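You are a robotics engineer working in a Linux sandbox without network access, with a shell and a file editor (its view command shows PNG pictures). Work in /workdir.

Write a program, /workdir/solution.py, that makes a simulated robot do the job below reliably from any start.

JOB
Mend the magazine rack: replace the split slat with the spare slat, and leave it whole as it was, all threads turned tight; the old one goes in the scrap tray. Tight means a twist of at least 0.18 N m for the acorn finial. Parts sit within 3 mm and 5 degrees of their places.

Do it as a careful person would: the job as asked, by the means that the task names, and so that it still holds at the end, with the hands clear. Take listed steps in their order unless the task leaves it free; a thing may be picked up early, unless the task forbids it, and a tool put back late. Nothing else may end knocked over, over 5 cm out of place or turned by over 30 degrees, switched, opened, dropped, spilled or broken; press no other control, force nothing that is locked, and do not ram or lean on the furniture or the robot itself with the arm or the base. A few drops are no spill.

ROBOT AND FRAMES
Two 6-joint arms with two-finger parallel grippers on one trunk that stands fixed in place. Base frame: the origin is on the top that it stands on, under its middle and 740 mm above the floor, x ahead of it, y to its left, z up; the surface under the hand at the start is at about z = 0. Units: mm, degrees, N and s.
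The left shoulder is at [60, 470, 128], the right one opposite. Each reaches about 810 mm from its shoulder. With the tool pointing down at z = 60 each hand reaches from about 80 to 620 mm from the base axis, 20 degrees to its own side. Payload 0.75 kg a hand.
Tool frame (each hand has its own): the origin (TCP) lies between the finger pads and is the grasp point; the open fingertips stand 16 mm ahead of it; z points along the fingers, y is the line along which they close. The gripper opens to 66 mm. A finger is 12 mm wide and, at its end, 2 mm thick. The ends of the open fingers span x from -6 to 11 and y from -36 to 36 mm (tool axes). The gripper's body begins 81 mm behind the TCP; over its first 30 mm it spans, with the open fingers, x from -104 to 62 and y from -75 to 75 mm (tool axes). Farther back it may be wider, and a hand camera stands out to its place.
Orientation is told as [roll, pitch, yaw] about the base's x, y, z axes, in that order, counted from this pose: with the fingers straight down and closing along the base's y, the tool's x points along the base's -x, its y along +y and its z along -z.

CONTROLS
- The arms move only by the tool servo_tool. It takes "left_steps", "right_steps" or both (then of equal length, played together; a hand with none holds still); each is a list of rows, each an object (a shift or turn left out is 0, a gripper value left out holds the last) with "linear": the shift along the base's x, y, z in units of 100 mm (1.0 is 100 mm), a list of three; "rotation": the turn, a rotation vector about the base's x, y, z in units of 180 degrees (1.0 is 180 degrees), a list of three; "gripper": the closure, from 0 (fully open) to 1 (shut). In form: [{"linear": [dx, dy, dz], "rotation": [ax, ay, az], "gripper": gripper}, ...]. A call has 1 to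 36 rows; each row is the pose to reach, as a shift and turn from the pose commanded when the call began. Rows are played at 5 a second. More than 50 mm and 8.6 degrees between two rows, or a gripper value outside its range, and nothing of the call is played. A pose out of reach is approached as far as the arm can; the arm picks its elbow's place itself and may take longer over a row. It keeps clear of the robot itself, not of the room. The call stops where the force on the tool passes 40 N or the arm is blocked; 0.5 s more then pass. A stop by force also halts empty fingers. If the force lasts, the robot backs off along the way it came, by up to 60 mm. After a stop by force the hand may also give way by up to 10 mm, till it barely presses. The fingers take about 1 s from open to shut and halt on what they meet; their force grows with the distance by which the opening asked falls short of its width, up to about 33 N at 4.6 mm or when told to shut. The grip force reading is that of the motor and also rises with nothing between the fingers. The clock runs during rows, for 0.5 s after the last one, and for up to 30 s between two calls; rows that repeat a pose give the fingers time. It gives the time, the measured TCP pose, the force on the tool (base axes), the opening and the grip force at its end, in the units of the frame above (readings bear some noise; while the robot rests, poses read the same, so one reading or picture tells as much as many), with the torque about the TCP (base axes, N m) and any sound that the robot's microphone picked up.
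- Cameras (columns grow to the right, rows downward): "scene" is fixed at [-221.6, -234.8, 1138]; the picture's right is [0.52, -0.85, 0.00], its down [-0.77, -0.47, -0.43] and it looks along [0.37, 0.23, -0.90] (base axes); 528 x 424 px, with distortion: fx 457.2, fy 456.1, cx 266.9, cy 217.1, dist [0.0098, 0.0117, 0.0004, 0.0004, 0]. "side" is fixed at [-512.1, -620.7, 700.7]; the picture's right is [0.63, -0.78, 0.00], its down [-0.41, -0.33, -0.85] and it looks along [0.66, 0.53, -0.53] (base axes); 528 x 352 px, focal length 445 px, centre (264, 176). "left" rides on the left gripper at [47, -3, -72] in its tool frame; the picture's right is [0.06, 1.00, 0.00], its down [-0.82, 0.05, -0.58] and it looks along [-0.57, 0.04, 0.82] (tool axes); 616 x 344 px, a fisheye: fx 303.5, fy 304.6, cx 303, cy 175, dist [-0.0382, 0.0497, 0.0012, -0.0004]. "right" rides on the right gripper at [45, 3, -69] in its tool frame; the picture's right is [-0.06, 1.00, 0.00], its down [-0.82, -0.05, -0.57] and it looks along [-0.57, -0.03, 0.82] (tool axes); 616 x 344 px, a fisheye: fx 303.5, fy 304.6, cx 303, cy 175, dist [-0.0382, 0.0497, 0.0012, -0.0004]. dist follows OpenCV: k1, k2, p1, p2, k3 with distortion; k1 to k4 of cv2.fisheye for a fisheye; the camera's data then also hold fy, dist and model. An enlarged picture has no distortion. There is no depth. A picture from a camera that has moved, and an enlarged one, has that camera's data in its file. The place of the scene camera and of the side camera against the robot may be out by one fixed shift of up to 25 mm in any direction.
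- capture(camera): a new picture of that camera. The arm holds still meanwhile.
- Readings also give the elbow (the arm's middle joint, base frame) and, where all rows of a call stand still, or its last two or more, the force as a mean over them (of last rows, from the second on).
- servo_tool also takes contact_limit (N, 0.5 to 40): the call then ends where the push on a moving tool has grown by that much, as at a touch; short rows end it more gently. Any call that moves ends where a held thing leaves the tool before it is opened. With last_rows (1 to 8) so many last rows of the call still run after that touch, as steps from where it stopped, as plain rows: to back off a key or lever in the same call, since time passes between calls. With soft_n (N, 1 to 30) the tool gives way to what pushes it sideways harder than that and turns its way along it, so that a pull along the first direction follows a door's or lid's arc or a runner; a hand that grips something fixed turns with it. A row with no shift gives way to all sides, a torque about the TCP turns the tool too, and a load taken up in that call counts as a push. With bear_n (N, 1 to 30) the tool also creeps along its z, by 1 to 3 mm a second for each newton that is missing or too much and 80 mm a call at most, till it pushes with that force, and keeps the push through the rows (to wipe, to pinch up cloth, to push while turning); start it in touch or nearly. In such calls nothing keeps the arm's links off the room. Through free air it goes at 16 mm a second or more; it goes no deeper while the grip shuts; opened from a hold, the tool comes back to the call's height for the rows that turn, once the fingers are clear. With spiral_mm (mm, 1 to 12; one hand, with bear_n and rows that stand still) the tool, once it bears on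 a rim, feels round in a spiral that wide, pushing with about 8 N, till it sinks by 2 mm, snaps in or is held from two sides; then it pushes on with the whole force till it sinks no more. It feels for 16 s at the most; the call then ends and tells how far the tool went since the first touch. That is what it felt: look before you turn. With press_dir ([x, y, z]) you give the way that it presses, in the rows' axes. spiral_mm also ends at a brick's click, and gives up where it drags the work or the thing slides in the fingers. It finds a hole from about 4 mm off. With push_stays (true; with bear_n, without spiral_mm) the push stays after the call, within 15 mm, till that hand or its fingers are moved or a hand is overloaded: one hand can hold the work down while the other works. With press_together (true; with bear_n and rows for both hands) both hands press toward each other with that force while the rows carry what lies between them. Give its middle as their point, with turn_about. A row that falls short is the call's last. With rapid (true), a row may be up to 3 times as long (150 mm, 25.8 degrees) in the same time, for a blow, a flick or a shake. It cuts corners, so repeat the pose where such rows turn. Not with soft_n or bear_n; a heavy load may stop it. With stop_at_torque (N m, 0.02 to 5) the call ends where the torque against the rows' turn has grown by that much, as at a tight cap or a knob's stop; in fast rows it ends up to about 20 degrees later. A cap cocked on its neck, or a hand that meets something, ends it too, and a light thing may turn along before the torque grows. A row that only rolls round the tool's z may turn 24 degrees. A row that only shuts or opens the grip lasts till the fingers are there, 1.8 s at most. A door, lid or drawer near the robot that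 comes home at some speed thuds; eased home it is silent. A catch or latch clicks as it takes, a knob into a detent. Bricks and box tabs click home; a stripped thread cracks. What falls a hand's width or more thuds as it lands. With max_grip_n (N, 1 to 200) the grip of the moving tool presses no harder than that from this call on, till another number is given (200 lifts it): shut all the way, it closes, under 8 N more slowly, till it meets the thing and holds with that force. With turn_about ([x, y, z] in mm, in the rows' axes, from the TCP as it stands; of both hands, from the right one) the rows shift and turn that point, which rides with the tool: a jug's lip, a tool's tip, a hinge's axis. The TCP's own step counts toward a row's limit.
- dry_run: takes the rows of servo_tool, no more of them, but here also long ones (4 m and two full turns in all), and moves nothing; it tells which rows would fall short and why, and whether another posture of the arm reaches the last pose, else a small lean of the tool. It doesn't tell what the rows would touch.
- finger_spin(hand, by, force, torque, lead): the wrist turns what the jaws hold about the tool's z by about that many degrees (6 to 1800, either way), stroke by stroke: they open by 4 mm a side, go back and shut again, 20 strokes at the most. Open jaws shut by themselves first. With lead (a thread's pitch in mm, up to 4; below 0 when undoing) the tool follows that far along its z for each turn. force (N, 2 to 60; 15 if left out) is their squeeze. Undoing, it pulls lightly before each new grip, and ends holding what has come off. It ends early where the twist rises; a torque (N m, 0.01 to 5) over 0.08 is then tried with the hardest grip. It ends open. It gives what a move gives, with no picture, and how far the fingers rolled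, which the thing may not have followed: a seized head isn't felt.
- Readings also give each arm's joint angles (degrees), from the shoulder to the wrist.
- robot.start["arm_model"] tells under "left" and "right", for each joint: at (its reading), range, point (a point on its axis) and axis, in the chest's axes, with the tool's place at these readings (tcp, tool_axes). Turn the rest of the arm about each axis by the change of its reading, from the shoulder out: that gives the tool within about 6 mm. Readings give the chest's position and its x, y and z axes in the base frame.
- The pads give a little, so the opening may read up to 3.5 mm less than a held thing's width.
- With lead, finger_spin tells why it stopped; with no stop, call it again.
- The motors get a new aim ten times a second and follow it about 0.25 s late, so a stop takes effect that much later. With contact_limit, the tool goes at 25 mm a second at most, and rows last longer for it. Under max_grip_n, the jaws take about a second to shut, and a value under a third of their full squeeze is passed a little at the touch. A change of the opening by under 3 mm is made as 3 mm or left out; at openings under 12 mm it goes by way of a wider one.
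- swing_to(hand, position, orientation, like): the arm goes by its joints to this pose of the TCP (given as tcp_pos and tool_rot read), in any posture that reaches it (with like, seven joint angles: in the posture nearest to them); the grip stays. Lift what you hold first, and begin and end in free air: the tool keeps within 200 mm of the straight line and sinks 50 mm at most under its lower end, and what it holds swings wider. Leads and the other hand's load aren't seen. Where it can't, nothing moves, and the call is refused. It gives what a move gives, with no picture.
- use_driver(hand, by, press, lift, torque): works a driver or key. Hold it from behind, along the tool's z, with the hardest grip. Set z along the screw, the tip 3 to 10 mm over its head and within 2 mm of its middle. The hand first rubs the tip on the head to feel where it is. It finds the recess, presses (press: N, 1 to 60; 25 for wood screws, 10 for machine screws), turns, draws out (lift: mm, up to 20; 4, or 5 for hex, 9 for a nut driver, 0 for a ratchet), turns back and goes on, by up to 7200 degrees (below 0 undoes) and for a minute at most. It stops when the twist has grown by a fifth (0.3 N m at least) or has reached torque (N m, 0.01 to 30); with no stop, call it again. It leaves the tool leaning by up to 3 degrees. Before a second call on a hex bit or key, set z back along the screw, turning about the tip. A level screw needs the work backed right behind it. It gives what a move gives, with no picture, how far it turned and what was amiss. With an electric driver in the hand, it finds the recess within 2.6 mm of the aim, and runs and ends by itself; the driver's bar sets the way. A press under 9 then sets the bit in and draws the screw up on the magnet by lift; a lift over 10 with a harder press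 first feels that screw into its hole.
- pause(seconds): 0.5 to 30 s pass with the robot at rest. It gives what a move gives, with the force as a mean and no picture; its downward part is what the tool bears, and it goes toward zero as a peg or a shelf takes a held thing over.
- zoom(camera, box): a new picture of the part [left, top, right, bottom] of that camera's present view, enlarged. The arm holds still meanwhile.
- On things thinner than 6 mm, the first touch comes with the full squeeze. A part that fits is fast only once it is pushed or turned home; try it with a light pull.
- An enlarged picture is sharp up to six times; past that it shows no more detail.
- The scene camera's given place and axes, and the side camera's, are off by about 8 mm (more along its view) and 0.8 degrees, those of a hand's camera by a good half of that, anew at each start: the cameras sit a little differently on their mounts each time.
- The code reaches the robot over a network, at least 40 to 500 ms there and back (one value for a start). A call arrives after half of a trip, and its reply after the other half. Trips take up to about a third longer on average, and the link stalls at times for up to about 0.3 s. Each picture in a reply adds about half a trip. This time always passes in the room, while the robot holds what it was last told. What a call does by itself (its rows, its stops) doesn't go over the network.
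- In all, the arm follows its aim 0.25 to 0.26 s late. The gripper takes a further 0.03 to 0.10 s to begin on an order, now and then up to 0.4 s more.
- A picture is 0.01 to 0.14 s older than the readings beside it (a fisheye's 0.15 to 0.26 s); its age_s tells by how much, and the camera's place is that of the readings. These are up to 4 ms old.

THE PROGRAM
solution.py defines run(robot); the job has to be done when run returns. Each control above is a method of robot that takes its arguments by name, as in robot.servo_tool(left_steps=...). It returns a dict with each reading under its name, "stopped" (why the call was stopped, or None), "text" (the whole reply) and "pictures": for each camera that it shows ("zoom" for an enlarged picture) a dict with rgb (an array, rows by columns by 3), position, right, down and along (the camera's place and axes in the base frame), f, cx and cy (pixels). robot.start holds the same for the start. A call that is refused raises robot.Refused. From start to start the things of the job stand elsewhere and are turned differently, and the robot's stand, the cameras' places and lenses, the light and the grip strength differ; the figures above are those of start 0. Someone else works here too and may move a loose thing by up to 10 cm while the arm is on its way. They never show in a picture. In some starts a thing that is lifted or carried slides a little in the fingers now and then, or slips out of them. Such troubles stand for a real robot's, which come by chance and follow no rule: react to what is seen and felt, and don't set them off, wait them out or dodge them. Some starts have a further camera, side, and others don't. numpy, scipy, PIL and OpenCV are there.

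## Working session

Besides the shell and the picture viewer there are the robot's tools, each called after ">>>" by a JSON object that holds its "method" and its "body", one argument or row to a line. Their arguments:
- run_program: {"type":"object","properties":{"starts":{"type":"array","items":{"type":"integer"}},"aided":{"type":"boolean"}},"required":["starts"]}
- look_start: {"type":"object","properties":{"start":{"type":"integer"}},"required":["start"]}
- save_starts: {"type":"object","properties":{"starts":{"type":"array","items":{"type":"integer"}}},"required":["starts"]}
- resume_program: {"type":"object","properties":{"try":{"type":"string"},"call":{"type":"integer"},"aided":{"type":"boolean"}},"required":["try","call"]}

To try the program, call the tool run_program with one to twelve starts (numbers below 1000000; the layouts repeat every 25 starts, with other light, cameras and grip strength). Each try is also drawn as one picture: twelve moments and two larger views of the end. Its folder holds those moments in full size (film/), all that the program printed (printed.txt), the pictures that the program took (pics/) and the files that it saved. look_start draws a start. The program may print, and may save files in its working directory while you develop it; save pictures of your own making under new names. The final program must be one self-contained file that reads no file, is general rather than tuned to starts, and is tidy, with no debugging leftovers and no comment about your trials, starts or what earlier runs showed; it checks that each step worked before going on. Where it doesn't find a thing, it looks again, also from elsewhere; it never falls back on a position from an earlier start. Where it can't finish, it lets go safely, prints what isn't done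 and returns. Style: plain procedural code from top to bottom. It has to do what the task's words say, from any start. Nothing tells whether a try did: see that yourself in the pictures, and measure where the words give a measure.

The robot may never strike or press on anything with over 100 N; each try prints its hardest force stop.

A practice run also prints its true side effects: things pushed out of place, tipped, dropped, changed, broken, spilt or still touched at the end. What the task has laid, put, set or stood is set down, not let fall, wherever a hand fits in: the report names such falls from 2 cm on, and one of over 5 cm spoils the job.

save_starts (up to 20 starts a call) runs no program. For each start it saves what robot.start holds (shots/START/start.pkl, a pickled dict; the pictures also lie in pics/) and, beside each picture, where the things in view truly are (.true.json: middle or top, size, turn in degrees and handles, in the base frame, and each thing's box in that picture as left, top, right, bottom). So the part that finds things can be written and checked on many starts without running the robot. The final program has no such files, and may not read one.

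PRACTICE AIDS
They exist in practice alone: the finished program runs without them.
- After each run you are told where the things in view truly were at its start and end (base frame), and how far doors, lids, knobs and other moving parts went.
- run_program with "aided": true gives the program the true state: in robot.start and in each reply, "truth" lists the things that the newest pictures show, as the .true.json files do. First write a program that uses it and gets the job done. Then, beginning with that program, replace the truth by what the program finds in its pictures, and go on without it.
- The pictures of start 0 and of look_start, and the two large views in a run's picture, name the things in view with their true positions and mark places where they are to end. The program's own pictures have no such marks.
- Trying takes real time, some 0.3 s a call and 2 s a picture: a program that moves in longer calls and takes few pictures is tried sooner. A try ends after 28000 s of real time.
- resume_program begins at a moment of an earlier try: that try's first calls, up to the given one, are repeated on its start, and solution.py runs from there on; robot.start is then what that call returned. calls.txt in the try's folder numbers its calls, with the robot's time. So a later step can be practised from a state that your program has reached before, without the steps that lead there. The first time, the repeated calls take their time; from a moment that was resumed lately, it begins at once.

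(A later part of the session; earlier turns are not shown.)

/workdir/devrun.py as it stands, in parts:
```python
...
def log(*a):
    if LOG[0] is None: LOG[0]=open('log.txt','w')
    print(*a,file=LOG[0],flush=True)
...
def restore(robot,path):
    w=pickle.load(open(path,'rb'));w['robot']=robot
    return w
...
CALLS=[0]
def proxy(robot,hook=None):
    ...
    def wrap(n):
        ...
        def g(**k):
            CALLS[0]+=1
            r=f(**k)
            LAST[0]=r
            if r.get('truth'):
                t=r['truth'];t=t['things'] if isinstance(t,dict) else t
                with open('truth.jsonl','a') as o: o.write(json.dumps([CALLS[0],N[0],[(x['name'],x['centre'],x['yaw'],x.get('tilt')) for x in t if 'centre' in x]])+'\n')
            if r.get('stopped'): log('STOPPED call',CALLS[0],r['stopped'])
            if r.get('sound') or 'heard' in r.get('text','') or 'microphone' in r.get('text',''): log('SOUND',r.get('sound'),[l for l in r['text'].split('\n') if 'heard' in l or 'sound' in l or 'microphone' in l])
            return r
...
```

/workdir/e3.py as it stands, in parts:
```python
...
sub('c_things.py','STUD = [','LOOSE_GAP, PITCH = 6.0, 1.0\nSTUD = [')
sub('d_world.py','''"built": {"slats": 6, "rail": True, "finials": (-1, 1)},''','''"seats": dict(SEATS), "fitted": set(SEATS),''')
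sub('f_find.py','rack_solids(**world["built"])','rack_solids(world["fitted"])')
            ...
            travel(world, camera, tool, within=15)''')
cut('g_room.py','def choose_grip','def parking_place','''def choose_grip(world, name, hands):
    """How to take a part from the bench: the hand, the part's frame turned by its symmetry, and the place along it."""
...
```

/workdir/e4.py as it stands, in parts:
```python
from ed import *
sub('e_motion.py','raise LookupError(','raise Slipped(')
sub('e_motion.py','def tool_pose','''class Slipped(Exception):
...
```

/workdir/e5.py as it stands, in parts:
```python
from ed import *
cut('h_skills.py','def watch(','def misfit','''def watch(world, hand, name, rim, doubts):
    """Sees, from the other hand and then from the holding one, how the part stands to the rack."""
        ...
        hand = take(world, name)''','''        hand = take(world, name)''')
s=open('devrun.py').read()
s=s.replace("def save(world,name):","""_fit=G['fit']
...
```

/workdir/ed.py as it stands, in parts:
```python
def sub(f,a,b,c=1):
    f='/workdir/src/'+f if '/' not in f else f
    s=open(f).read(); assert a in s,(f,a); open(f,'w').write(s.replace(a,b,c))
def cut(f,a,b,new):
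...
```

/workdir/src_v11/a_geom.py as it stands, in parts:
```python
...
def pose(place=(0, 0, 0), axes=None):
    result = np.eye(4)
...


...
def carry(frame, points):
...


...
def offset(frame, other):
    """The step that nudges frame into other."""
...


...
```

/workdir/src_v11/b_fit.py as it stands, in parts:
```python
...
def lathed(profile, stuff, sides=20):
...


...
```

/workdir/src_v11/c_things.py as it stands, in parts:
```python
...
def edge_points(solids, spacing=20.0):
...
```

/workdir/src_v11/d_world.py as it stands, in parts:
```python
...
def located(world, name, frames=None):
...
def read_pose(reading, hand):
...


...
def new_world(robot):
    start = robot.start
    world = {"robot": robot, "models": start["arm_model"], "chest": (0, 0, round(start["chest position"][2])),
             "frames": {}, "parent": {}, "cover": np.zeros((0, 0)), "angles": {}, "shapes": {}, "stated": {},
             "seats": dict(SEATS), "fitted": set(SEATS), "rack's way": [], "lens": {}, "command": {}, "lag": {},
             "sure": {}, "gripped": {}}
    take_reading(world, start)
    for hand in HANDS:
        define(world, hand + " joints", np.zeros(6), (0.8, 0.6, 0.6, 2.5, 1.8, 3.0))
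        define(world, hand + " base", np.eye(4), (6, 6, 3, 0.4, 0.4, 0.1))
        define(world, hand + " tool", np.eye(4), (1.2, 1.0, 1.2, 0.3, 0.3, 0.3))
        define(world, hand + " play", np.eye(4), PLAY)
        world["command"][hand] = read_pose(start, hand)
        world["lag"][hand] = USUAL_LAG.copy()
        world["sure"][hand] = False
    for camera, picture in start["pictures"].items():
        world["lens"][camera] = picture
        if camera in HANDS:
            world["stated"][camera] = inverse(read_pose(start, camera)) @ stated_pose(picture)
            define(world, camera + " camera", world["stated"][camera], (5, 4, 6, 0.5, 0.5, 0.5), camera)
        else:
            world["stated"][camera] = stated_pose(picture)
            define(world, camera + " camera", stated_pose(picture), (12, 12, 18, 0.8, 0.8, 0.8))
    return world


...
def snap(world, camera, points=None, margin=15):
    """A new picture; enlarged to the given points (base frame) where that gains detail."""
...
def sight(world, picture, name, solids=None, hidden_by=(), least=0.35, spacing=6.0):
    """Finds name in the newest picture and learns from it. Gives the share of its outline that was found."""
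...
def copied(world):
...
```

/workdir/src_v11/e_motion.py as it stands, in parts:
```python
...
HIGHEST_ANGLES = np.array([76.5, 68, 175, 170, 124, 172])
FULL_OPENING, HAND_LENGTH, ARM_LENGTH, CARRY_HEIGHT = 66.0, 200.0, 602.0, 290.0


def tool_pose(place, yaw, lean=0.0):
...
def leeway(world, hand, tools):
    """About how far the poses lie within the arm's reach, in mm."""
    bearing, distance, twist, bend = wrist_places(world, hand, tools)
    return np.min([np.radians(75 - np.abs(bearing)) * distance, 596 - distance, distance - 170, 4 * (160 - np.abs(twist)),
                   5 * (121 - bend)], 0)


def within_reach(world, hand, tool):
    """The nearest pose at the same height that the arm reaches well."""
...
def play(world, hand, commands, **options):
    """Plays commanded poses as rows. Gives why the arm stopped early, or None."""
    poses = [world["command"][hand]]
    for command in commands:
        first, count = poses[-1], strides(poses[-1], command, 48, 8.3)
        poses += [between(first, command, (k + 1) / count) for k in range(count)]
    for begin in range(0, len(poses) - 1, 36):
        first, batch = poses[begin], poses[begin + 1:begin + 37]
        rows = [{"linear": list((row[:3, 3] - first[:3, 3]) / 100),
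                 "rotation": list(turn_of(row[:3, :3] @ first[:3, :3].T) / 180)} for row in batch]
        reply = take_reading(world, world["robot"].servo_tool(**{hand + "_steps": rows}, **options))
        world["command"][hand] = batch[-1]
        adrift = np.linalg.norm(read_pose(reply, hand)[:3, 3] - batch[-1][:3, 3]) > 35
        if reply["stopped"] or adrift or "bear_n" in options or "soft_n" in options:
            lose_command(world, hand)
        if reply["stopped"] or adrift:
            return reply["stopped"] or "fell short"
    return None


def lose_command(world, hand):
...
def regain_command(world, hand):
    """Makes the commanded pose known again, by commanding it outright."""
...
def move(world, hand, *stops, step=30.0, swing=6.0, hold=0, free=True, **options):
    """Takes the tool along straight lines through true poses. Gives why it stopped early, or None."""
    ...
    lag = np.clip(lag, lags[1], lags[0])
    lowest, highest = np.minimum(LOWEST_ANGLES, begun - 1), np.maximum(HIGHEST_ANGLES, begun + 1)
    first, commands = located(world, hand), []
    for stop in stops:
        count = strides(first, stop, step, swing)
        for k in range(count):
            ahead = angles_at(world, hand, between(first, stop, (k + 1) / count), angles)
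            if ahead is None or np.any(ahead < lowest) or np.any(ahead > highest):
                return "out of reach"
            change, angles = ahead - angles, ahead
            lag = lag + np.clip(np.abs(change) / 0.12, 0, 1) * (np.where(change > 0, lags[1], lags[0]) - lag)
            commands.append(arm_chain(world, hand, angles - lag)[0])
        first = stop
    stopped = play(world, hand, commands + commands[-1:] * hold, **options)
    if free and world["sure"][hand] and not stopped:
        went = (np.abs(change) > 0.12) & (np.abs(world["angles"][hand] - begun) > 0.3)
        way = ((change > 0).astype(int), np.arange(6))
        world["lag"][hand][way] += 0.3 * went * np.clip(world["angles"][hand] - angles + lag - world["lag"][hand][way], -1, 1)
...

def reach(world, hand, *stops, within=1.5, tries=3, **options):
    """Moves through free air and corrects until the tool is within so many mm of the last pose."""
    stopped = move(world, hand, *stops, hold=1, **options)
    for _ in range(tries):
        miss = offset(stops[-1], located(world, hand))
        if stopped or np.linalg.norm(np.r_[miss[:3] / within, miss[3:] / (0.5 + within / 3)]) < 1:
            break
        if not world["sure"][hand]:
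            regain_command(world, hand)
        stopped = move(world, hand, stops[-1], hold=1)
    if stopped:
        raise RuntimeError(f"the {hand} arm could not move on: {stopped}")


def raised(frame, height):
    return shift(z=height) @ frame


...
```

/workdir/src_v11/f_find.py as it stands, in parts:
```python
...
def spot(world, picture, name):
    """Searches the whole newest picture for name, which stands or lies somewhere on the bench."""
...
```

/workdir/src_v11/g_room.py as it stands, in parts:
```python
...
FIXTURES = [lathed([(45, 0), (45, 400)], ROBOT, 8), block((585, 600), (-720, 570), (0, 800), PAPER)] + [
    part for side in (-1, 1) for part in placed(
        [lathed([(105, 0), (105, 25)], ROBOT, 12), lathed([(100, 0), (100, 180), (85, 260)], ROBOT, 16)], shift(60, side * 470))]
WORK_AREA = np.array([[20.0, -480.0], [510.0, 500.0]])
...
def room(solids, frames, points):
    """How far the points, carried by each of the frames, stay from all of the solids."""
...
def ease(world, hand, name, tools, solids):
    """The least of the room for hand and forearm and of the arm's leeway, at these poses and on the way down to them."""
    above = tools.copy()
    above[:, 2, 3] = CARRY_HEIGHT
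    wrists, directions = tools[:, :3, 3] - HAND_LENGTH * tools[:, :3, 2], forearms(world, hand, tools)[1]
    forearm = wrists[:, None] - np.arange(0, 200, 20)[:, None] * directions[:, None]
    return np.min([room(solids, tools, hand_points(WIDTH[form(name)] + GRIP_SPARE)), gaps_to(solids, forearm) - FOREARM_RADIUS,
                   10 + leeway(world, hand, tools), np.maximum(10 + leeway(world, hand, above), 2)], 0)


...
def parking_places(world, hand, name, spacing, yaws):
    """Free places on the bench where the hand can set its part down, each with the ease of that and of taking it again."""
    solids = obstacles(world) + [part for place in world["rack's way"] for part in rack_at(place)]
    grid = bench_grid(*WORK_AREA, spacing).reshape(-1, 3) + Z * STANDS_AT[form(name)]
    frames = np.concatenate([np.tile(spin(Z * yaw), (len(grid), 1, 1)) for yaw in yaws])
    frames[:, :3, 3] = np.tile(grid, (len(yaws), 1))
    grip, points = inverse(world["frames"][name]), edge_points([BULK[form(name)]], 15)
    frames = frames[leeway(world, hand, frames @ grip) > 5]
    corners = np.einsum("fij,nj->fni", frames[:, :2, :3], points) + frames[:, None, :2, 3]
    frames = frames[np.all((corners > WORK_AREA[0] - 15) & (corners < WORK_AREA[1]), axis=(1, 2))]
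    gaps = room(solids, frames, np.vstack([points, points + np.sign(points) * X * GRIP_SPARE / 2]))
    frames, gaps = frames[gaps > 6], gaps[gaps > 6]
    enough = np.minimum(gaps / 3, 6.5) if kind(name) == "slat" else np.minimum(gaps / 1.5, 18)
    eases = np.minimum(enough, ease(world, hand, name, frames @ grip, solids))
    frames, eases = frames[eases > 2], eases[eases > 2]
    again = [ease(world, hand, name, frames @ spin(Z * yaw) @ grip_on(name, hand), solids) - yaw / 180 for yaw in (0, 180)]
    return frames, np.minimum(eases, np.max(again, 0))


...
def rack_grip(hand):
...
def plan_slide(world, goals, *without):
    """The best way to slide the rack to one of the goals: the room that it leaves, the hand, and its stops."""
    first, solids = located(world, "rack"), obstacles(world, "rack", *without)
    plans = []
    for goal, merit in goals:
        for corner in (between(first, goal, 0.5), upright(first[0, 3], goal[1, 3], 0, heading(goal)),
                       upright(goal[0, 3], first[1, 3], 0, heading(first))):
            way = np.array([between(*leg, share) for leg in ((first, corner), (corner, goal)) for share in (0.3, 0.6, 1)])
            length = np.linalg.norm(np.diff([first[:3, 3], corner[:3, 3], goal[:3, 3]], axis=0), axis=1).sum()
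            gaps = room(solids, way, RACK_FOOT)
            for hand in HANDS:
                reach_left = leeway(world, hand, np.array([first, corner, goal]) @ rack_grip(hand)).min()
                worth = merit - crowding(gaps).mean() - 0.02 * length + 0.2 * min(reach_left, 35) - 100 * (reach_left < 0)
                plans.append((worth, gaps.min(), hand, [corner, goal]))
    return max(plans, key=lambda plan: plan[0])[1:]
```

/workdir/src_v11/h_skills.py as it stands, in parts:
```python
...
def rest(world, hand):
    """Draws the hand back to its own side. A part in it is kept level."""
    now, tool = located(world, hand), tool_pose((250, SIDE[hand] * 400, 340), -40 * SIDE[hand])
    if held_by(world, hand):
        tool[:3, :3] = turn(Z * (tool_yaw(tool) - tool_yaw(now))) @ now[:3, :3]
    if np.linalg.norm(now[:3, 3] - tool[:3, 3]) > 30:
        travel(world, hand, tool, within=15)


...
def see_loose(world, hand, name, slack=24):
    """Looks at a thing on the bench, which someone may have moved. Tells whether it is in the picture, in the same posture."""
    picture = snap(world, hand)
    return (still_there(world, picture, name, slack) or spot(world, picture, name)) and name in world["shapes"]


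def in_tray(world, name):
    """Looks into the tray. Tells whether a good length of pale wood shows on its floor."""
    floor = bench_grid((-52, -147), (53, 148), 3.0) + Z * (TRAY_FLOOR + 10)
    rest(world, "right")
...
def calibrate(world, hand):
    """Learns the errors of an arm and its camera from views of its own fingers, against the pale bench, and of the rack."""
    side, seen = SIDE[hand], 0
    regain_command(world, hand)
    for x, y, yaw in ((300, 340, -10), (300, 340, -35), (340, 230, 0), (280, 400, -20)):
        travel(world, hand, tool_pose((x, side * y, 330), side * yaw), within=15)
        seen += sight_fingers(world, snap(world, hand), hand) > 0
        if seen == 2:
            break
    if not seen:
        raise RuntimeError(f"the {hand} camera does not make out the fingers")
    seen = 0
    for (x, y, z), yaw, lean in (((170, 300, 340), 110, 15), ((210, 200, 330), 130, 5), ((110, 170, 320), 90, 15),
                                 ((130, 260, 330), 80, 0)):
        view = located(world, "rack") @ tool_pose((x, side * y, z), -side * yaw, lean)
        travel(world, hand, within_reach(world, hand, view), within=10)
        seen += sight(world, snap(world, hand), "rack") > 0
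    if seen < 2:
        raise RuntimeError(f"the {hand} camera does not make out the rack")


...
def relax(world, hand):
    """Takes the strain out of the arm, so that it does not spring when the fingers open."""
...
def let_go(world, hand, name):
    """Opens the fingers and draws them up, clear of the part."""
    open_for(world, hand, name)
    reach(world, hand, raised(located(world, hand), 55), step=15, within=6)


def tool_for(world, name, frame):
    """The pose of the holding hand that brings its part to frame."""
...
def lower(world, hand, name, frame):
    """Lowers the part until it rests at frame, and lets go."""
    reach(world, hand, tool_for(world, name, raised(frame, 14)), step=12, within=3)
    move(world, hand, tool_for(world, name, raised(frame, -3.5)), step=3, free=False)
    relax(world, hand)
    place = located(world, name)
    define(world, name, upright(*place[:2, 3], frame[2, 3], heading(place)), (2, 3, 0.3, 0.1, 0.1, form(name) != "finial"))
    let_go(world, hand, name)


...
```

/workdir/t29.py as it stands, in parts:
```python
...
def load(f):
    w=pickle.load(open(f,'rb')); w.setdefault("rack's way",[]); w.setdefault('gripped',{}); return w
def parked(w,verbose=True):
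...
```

```bash
cd /workdir; cat > /tmp/e.py <<'E'
from ed import *
sub('e_motion.py','''        adrift = np.linalg.norm(read_pose(reply, hand)[:3, 3] - batch[-1][:3, 3]) > 35
        if reply["stopped"] or adrift or "bear_n" in options or "soft_n" in options:
            lose_command(world, hand)
        if reply["stopped"] or adrift:
            return reply["stopped"] or "fell short"
''','''        adrift = np.linalg.norm(read_pose(reply, hand)[:3, 3] - batch[-1][:3, 3]) > 35
        if reply["stopped"] or adrift or "out of reach" in reply["text"]:
            lose_command(world, hand)
            return reply["stopped"] or OUT_OF_REACH
''')
sub('e_motion.py','''                return "out of reach"
''','''                return OUT_OF_REACH
''')
sub('e_motion.py','''FULL_OPENING, HAND_LENGTH, ARM_LENGTH, CARRY_HEIGHT = 66.0, 200.0, 602.0, 290.0
''','''FULL_OPENING, HAND_LENGTH, ARM_LENGTH, CARRY_HEIGHT = 66.0, 200.0, 602.0, 290.0
OUT_OF_REACH = "out of reach"
''')
cut('e_motion.py','def reach(','def raised(','''def give_up(world, hand, tool, why):
    """Notes a pose that the arm did not get to, so that it is not chosen again."""
    world["barred"].append(carry(tool, -Z * HAND_LENGTH))
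    raise RuntimeError(f"the {hand} arm could not move on: {why}")


def reach(world, hand, *stops, within=1.5, tries=3, **options):
    """Moves through free air and corrects until the tool is within so many mm of the last pose."""
    stopped = move(world, hand, *stops, hold=1, **options)
    for attempt in range(tries + 1):
        miss = offset(stops[-1], located(world, hand))
        if stopped and (stopped != OUT_OF_REACH or np.linalg.norm(miss[:3]) > within + 5):
            give_up(world, hand, stops[-1], stopped)
        if attempt == tries or np.linalg.norm(np.r_[miss[:3] / within, miss[3:] / (0.5 + within / 3)]) < 1:
            return
        if not world["sure"][hand]:
            regain_command(world, hand)
        stopped = move(world, hand, stops[-1], hold=1)


''')
sub('e_motion.py','''    return np.min([np.radians(75 - np.abs(bearing)) * distance, 596 - distance, distance - 170, 4 * (160 - np.abs(twist)),
                   5 * (121 - bend)], 0)''','''    return np.min([np.radians(76.3 - np.abs(bearing)) * distance - 10, 596 - distance, distance - 170,
                   4 * (160 - np.abs(twist)), 5 * (121 - bend)], 0)''')
sub('d_world.py','''"sure": {}, "gripped": {}}''','''"sure": {}, "gripped": {}, "barred": []}''')
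sub('g_room.py','''lathed([(100, 0), (100, 180), (85, 260)], ROBOT, 16)], shift''','''lathed([(100, 0), (110, 90), (110, 160), (85, 260)], ROBOT, 16)], shift''')
sub('g_room.py','''                   10 + leeway(world, hand, tools), np.maximum(10 + leeway(world, hand, above), 2)], 0)
''','''                   10 + leeway(world, hand, tools), np.maximum(10 + leeway(world, hand, above), 2),
                   *[np.linalg.norm(wrists - wrist, axis=1) / 2 - 12 for wrist in world["barred"]]], 0)
''')
sub('g_room.py','''    frames = frames[leeway(world, hand, frames @ grip) > 5]
''','''    frames = frames[leeway(world, hand, frames @ grip) > 5]
    frames = frames[room(FIXTURES, frames @ grip, edge_points(HAND_BODY, 40)) > 14]
''')
sub('g_room.py','''                reach_left = leeway(world, hand, np.array([first, corner, goal]) @ rack_grip(hand)).min()
''','''                tools = np.array([first, corner, goal, raised(first, 45), raised(goal, 45)]) @ rack_grip(hand)
                reach_left = leeway(world, hand, tools).min()
''')
sub('h_skills.py','''    move(world, hand, tool_for(world, name, raised(frame, -3.5)), step=3, free=False)
    relax(world, hand)
''','''    tool = tool_for(world, name, raised(frame, -3.5))
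    if move(world, hand, tool, step=3, free=False) == OUT_OF_REACH and located(world, name)[2, 3] > frame[2, 3] + 3:
        give_up(world, hand, tool, OUT_OF_REACH)
    relax(world, hand)
''')
sub('h_skills.py','''    reach(world, hand, raised(located(world, hand), 55), step=15, within=6)
''','''    tool = located(world, hand)
    reach(world, hand, raised(tool, 25), within_reach(world, hand, raised(tool, 55)), step=15, within=6)
''')
sub('h_skills.py','''        seen += sight(world, snap(world, hand), "rack") > 0
''','''        picture = snap(world, hand)
        for finder in (sight, spot):
            trial = copied(world)
            if finder(trial, picture, "rack") if finder is spot else finder(trial, picture, "rack"):
                pass
''') if False else None
sub('h_skills.py','''        seen += sight(world, snap(world, hand), "rack") > 0
''','''        picture = snap(world, hand)
        afresh = copied(world)
        if sight(world, picture, "rack"):
            seen += 1
        elif not seen and spot(afresh, picture, "rack"):
            world.update(afresh)
''')
s=open('devrun.py').read()
s=s.replace("""            if r.get('stopped'): log""","""            if 'out of reach' in r.get('text',''): log('SHORT call',CALLS[0],[l[58:] for l in r['text'].split('\\n') if 'out of reach' in l])
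            if r.get('stopped'): log""").replace("w=pickle.load(open(path,'rb'));w['robot']=robot","w=pickle.load(open(path,'rb'));w['robot']=robot;w.setdefault('barred',[])")
open('devrun.py','w').write(s)
s=open('t29.py').read().replace("w.setdefault('gripped',{})","w.setdefault('gripped',{}); w.setdefault('barred',[])"); open('t29.py','w').write(s)
E
python3 /tmp/e.py; grep -n "bear_n\|soft_n" src/*.py; python3 t34.py
```

```text
72 22 [ 153. -324.] r 12 a-22 l0 OK 0.1s
71 21 [ 119. -333.] r 11 a-95 l0 -> (150,-330,90) r 4 a-12 l0 OK 2.0s
70 20 [ 121. -320.] r 23 a-70 l0 -> (270,-360,0) r 19 a-12 l0 OK 2.3s
69 19 [ 129. -294.] r 23 a-45 l20 -> (320,-360,0) r 45 a-12 l0 OK 2.1s
68 18 [  52. -281.] r 7 a-95 l20 -> (270,-360,0) r 19 a-12 l0 OK 1.9s
67 17 [  51. -287.] r 8 a-22 l0 OK 0.1s
66 16 [  54. -336.] r 7 a70 l45 -> (110,-135,-165) r 12 a-45 l20 -> (95,-180,29) r 7 a-22 l0 OK 13.6s
65 15 [ 171. -330.] r 17 a-22 l0 OK 0.1s
64 14 [ 102. -303.] r 9 a-22 l0 OK 0.1s
62 12 [  71. -331.] r 2 a-95 l20 -> (170,-315,45) r 10 a-22 l0 OK 6.2s
61 11 [  98. -324.] r 20 a-95 l0 -> (280,-360,0) r 17 a-22 l0 OK 2.5s
60 10 [ 117. -341.] r 8 a45 l45 -> (170,-300,-135) r 18 a0 l0 OK 7.7s
59 9 [ 340. -358.] r 28 a-12 l0 OK 0.1s
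58 8 [ 255. -269.] r 25 a-12 l0 OK 0.1s
57 7 [ 200. -313.] r 24 a-12 l0 OK 0.1s
56 6 [  87. -316.] r 20 a-70 l0 -> (220,-360,180) r 11 a12 l0 OK 2.3s
55 5 [ 257. -438.] r 29 a-12 l0 OK 0.1s
54 4 [  83. -328.] r 17 a-95 l0 -> (280,-360,0) r 21 a-12 l0 OK 2.1s
53 3 [ 113. -321.] r 20 a-70 l0 -> (170,-320,90) r 22 a-12 l0 OK 2.2s
52 2 [ 143. -293.] r 27 a-12 l0 OK 0.1s
51 1 [ 116. -320.] r 21 a95 l45 -> (230,-375,-149) r 11 a-22 l0 OK 7.4s
49 24 [ 156. -318.] r 22 a-22 l0 OK 0.1s
25 0 [ 101. -293.] r 23 a-45 l20 -> (160,-290,90) r 28 a-12 l0 OK 2.0s
23 23 [  97. -310.] r 28 a-70 l0 -> (220,-360,180) r 13 a-12 l0 OK 2.1s
```

```bash
cd /workdir && ls && wc -l src/*.py
```

```text
__pycache__
ba.py
build.py
cal.pkl
dev.py
dev_solution.py
devrun.py
e1.py
e2.py
e3.py
e4.py
e5.py
ed.py
final_v1.py
final_v2.py
lay.py
lib0.py
lint.py
mont.py
mv.py
pics
runs
shots
sl.py
solution.py
src
src_v1
src_v10
src_v11
src_v2
src_v3
src_v4
src_v5
src_v6
src_v7
src_v8
src_v9
st.py
st2.py
start0
summ.py
t1.py
t10.py
t11.py
t12.py
t13.py
t14.py
t15.py
t16.py
t17.py
t18.py
t19.py
t2.py
t20.py
t21.py
t22.py
t23.py
t24.py
t25.py
t26.py
t27.py
t28.py
t29.py
t3.py
t30.py
t31.py
t32.py
t33.py
t34.py
t35.py
t36.py
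t37.py
t38.py
t4.py
t5.py
t6.py
t7.py
t8.py
t9.py
test_drop.py
test_dry.py
test_fallen.py
test_inject.py
tr.py
tz.py
v
   123 src/a_geom.py
   194 src/b_fit.py
   119 src/c_things.py
   275 src/d_world.py
   232 src/e_motion.py
   164 src/f_find.py
   191 src/g_room.py
   671 src/h_skills.py
   159 src/i_job.py
  2128 total
```

```bash
cd /workdir && cat src/g_room.py
```

```text
# ---------------------------------------------------------------- where there is room

# The trunk, the wall behind the bench, and the feet of the arms.
FIXTURES = [lathed([(45, 0), (45, 400)], ROBOT, 8), block((585, 600), (-720, 570), (0, 800), PAPER)] + [
    part for side in (-1, 1) for part in placed(
        [lathed([(105, 0), (105, 25)], ROBOT, 12), lathed([(100, 0), (110, 90), (110, 160), (85, 260)], ROBOT, 16)], shift(60, side * 470))]
WORK_AREA = np.array([[20.0, -480.0], [510.0, 500.0]])
# Where each kind of part is best set down (as by the left hand), so that room is left for the others.
PARK_NEAR = {"finial": (400, 262), "rail": (560, 230), "slat": (360, 620)}
RACK_FOOT = edge_points([block((-14, DEPTH + 14), (-150, 150), (0, 30), WALNUT)], 10)
LEAN, GRIP_SPARE, FOREARM_RADIUS = 15.0, 24.0, 35.0


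def rack_at(place):
    return placed([BULK["rack"]], place)


def obstacles(world, *without):
    return FIXTURES + [placed([BULK[form(name)]], located(world, name))[0] for name in world["shapes"]
                       if name not in without and world["parent"][name] is None]


def gaps_to(solids, points):
    """How far each set of points stays from all of the solids."""
    points = points.astype(np.float32)
    return np.min([(points @ planes[:, :3].T + planes[:, 3]).max(-1).min(-1)
                   for planes in (part["planes"].astype(np.float32) for part in solids)], 0)


def room(solids, frames, points):
    """How far the points, carried by each of the frames, stay from all of the solids."""
    return gaps_to(solids, np.einsum("...ij,nj->...ni", frames[..., :3, :3], points) + frames[..., None, :3, 3])


def hand_points(opening):
    fingers = finger_solids(opening)[:6]
    return np.vstack([edge_points(HAND_BODY, 25), np.unique(edge_points(fingers, 30).round(), axis=0)])


def grip_on(name, hand, along=12.0, lean=0.0):
    """The tool's pose in the frame of a part; on a bar the wrist leans toward the hand's own side."""
    if kind(name) == "finial":
        return tool_pose(Z * GRIP_HEIGHT[form(name)], 90, lean)
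    return tool_pose((0, SIDE[hand] * along, GRIP_HEIGHT[form(name)]), -90 * SIDE[hand], LEAN + lean)


def well_held(world, hand, name):
    """Whether the part lies in the fingers about as it has to for fitting it."""
    miss = offset(grip_on(name, hand, 0), inverse(world["frames"][name]))
    return np.linalg.norm(miss[:3]) < 35 and np.linalg.norm(miss[3:]) < 10


def ease(world, hand, name, tools, solids):
    """The least of the room for hand and forearm and of the arm's leeway, at these poses and on the way down to them."""
    above = tools.copy()
    above[:, 2, 3] = CARRY_HEIGHT
    wrists, directions = tools[:, :3, 3] - HAND_LENGTH * tools[:, :3, 2], forearms(world, hand, tools)[1]
    forearm = wrists[:, None] - np.arange(0, 200, 20)[:, None] * directions[:, None]
    return np.min([room(solids, tools, hand_points(WIDTH[form(name)] + GRIP_SPARE)), gaps_to(solids, forearm) - FOREARM_RADIUS,
                   10 + leeway(world, hand, tools), np.maximum(10 + leeway(world, hand, above), 2),
                   *[np.linalg.norm(wrists - wrist, axis=1) / 2 - 12 for wrist in world["barred"]]], 0)


def ways_to_take(name, hand):
    """For each way: how far the part's frame is turned, as its symmetry allows, the grip, and its drawback."""
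    if form(name) == "fallen finial":  # The fingers point toward its foot, so that it can be stood up.
        return [(0, spin(Z * yaw) @ grip_on(name, hand, lean=lean), 0) for yaw, lean in ((0, 45), (180, -38))]
    if form(name) == "finial":
        return [(yaw, grip_on(name, hand, lean=lean), 11 * (lean != 0) + 0.02 * abs(lean))
                for yaw in range(0, 360, 15) for lean in (0, 30, -20, -35)]
    if form(name) == "fallen slat":  # The middle is left for the other hand.
        return [(yaw, grip_on(name, hand, along), 0.1 * (95 - along)) for yaw in (0, 180) for along in (95, 70, 45, 20, 0)]
    return [(yaw, grip_on(name, hand, along, lean),
             11 * (abs(along) > 25 or lean != 0) + 0.02 * (abs(along - 12) + abs(lean)) + yaw / 90)
            for yaw in (0, 180) for along in (12, 0, -12, 22, -22, 45, -45, 70, -70, 95, -95) for lean in (0, 20, -45)]


def choose_grip(world, name, hands, solids):
    """How to take a part from the bench: the room left, the hand, the part's frame as it is turned, and the grip."""
    choices = []
    for hand in hands:
        ways = [(located(world, name) @ spin(Z * yaw), grip, drawback) for yaw, grip, drawback in ways_to_take(name, hand)]
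        tools = np.array([frame @ grip for frame, grip, _ in ways])
        eases, twists = ease(world, hand, name, tools, solids), wrist_places(world, hand, tools)[2]
        for (frame, grip, drawback), room_left, twist in zip(ways, eases, twists):
            merit = min(room_left, 18) - drawback - 0.002 * abs(twist) + 0.01 * SIDE[hand] * frame[1, 3]
            choices.append((merit if room_left > 0 else room_left - 100, room_left, hand, frame, grip))
    return max(choices, key=lambda choice: choice[0])[1:]


def parking_places(world, hand, name, spacing, yaws):
    """Free places on the bench where the hand can set its part down, each with the ease of that and of taking it again."""
    solids = obstacles(world) + [part for place in world["rack's way"] for part in rack_at(place)]
    grid = bench_grid(*WORK_AREA, spacing).reshape(-1, 3) + Z * STANDS_AT[form(name)]
    frames = np.concatenate([np.tile(spin(Z * yaw), (len(grid), 1, 1)) for yaw in yaws])
    frames[:, :3, 3] = np.tile(grid, (len(yaws), 1))
    grip, points = inverse(world["frames"][name]), edge_points([BULK[form(name)]], 15)
    frames = frames[leeway(world, hand, frames @ grip) > 5]
    frames = frames[room(FIXTURES, frames @ grip, edge_points(HAND_BODY, 40)) > 14]
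    corners = np.einsum("fij,nj->fni", frames[:, :2, :3], points) + frames[:, None, :2, 3]
    frames = frames[np.all((corners > WORK_AREA[0] - 15) & (corners < WORK_AREA[1]), axis=(1, 2))]
    gaps = room(solids, frames, np.vstack([points, points + np.sign(points) * X * GRIP_SPARE / 2]))
    frames, gaps = frames[gaps > 6], gaps[gaps > 6]
    enough = np.minimum(gaps / 3, 6.5) if kind(name) == "slat" else np.minimum(gaps / 1.5, 18)
    eases = np.minimum(enough, ease(world, hand, name, frames @ grip, solids))
    frames, eases = frames[eases > 2], eases[eases > 2]
    again = [ease(world, hand, name, frames @ spin(Z * yaw) @ grip_on(name, hand), solids) - yaw / 180 for yaw in (0, 180)]
    return frames, np.minimum(eases, np.max(again, 0))


def parking_place(world, hand, name):
    """Where to set a part down: square to the bench, if there is room for that."""
    frames, scores = parking_places(world, hand, name, 10.0, range(0, 360, 90))
    if not np.any(scores > 4):
        frames, scores = parking_places(world, hand, name, 15.0, range(0, 360, 15))
    if len(frames) == 0:
        raise RuntimeError(f"there is no room to set the {name} down")
    tools = frames @ inverse(world["frames"][name])
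    twists = wrist_places(world, hand, tools)[2] - wrist_places(world, hand, located(world, hand))[2]
    detours = 0.02 * np.linalg.norm(frames[:, :2, 3] * (1, SIDE[hand]) - PARK_NEAR[kind(name)], axis=1) + 0.005 * np.abs(twists)
    return frames[np.argmax(scores - detours - 100 * (scores <= 2))]


def tray_place(world, hand, name):
    options = [(x, yaw) for x in (0, 6, -6, 12, -12) for yaw in (0, 180)]
    frames = np.array([located(world, "tray") @ upright(x, 0, TRAY_FLOOR + STANDS_AT[form(name)], yaw) for x, yaw in options])
    scores = np.minimum(ease(world, hand, name, frames @ inverse(world["frames"][name]), obstacles(world, "tray")), 12)
    return frames[np.argmax(scores - [0.3 * abs(x) for x, _ in options])]


def viewpoint(hand):
    """From where, in the rack's frame, this hand watches the other one's work."""
    return tool_pose((60, SIDE[hand] * 215, 250), -108 * SIDE[hand], 25)


def rack_grip(hand):
    return tool_pose((DEPTH, SIDE[hand] * 12, RAIL_TOP - 3), -90 * SIDE[hand], LEAN)


def working_leeway(world, racks):
    """How well both arms reach the side of the rack that comes apart."""
    return np.min([leeway(world, hand, racks @ tool) for hand in HANDS for tool in (
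        slat_seat(0) @ grip_on("slat", hand, 0), shift(z=CARRY_HEIGHT) @ grip_on("slat", hand), viewpoint(hand),
        tool_pose((0, SIDE[hand] * POST_Y, CARRY_HEIGHT), 0))], 0)


def crowding(gaps):
    return 40 * np.exp(-np.maximum(gaps, -30) / 8)


def working_places(world, *without):
    """The best places for the rack to be worked on, each with its merit."""
    grid = bench_grid((170, -100), (231, 101), 4.0).reshape(-1, 3)
    racks = np.array([upright(*point, yaw) for point in grid for yaw in range(-20, 21, 4)])
    reach_left = working_leeway(world, racks)
    racks, reach_left = racks[reach_left > 2], reach_left[reach_left > 2]
    merits = 0.6 * np.minimum(reach_left, 20) - 0.3 * np.degrees(np.abs(racks[:, 1, 0]))
    merits -= crowding(room(obstacles(world, "rack", *without), racks, RACK_FOOT))
    return [(racks[k], merits[k]) for k in np.argsort(-merits)[:40]]


def home_places(world):
    """Where the rack stood, and places close by in case something is in the way there now."""
    return [(located(world, "home") @ shift(x, y), -np.hypot(x, y) - 40 * (x != 0 or y != 0))
            for x in range(-30, 31, 15) for y in range(-30, 31, 15)]


def places_clear_of(world, hand, name, tool):
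    """Places close to the rack's present one, each with the merit of the room that it leaves this hand at this pose."""
    places = [shift(x, y) @ located(world, "rack") for x in range(-90, 91, 15) for y in range(-90, 91, 15)]
    return [(place, 2 * min(ease(world, hand, name, tool[None], rack_at(place))[0], 15)) for place in places]


def plan_slide(world, goals, *without):
    """The best way to slide the rack to one of the goals: the room that it leaves, the hand, and its stops."""
    first, solids = located(world, "rack"), obstacles(world, "rack", *without)
    plans = []
    for goal, merit in goals:
        for corner in (between(first, goal, 0.5), upright(first[0, 3], goal[1, 3], 0, heading(goal)),
                       upright(goal[0, 3], first[1, 3], 0, heading(first))):
            way = np.array([between(*leg, share) for leg in ((first, corner), (corner, goal)) for share in (0.3, 0.6, 1)])
            length = np.linalg.norm(np.diff([first[:3, 3], corner[:3, 3], goal[:3, 3]], axis=0), axis=1).sum()
            gaps = room(solids, way, RACK_FOOT)
            for hand in HANDS:
                tools = np.array([first, corner, goal, raised(first, 45), raised(goal, 45)]) @ rack_grip(hand)
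                reach_left = leeway(world, hand, tools).min()
                worth = merit - crowding(gaps).mean() - 0.02 * length + 0.2 * min(reach_left, 35) - 100 * (reach_left < 0)
                plans.append((worth, gaps.min(), hand, [corner, goal]))
    return max(plans, key=lambda plan: plan[0])[1:]
```

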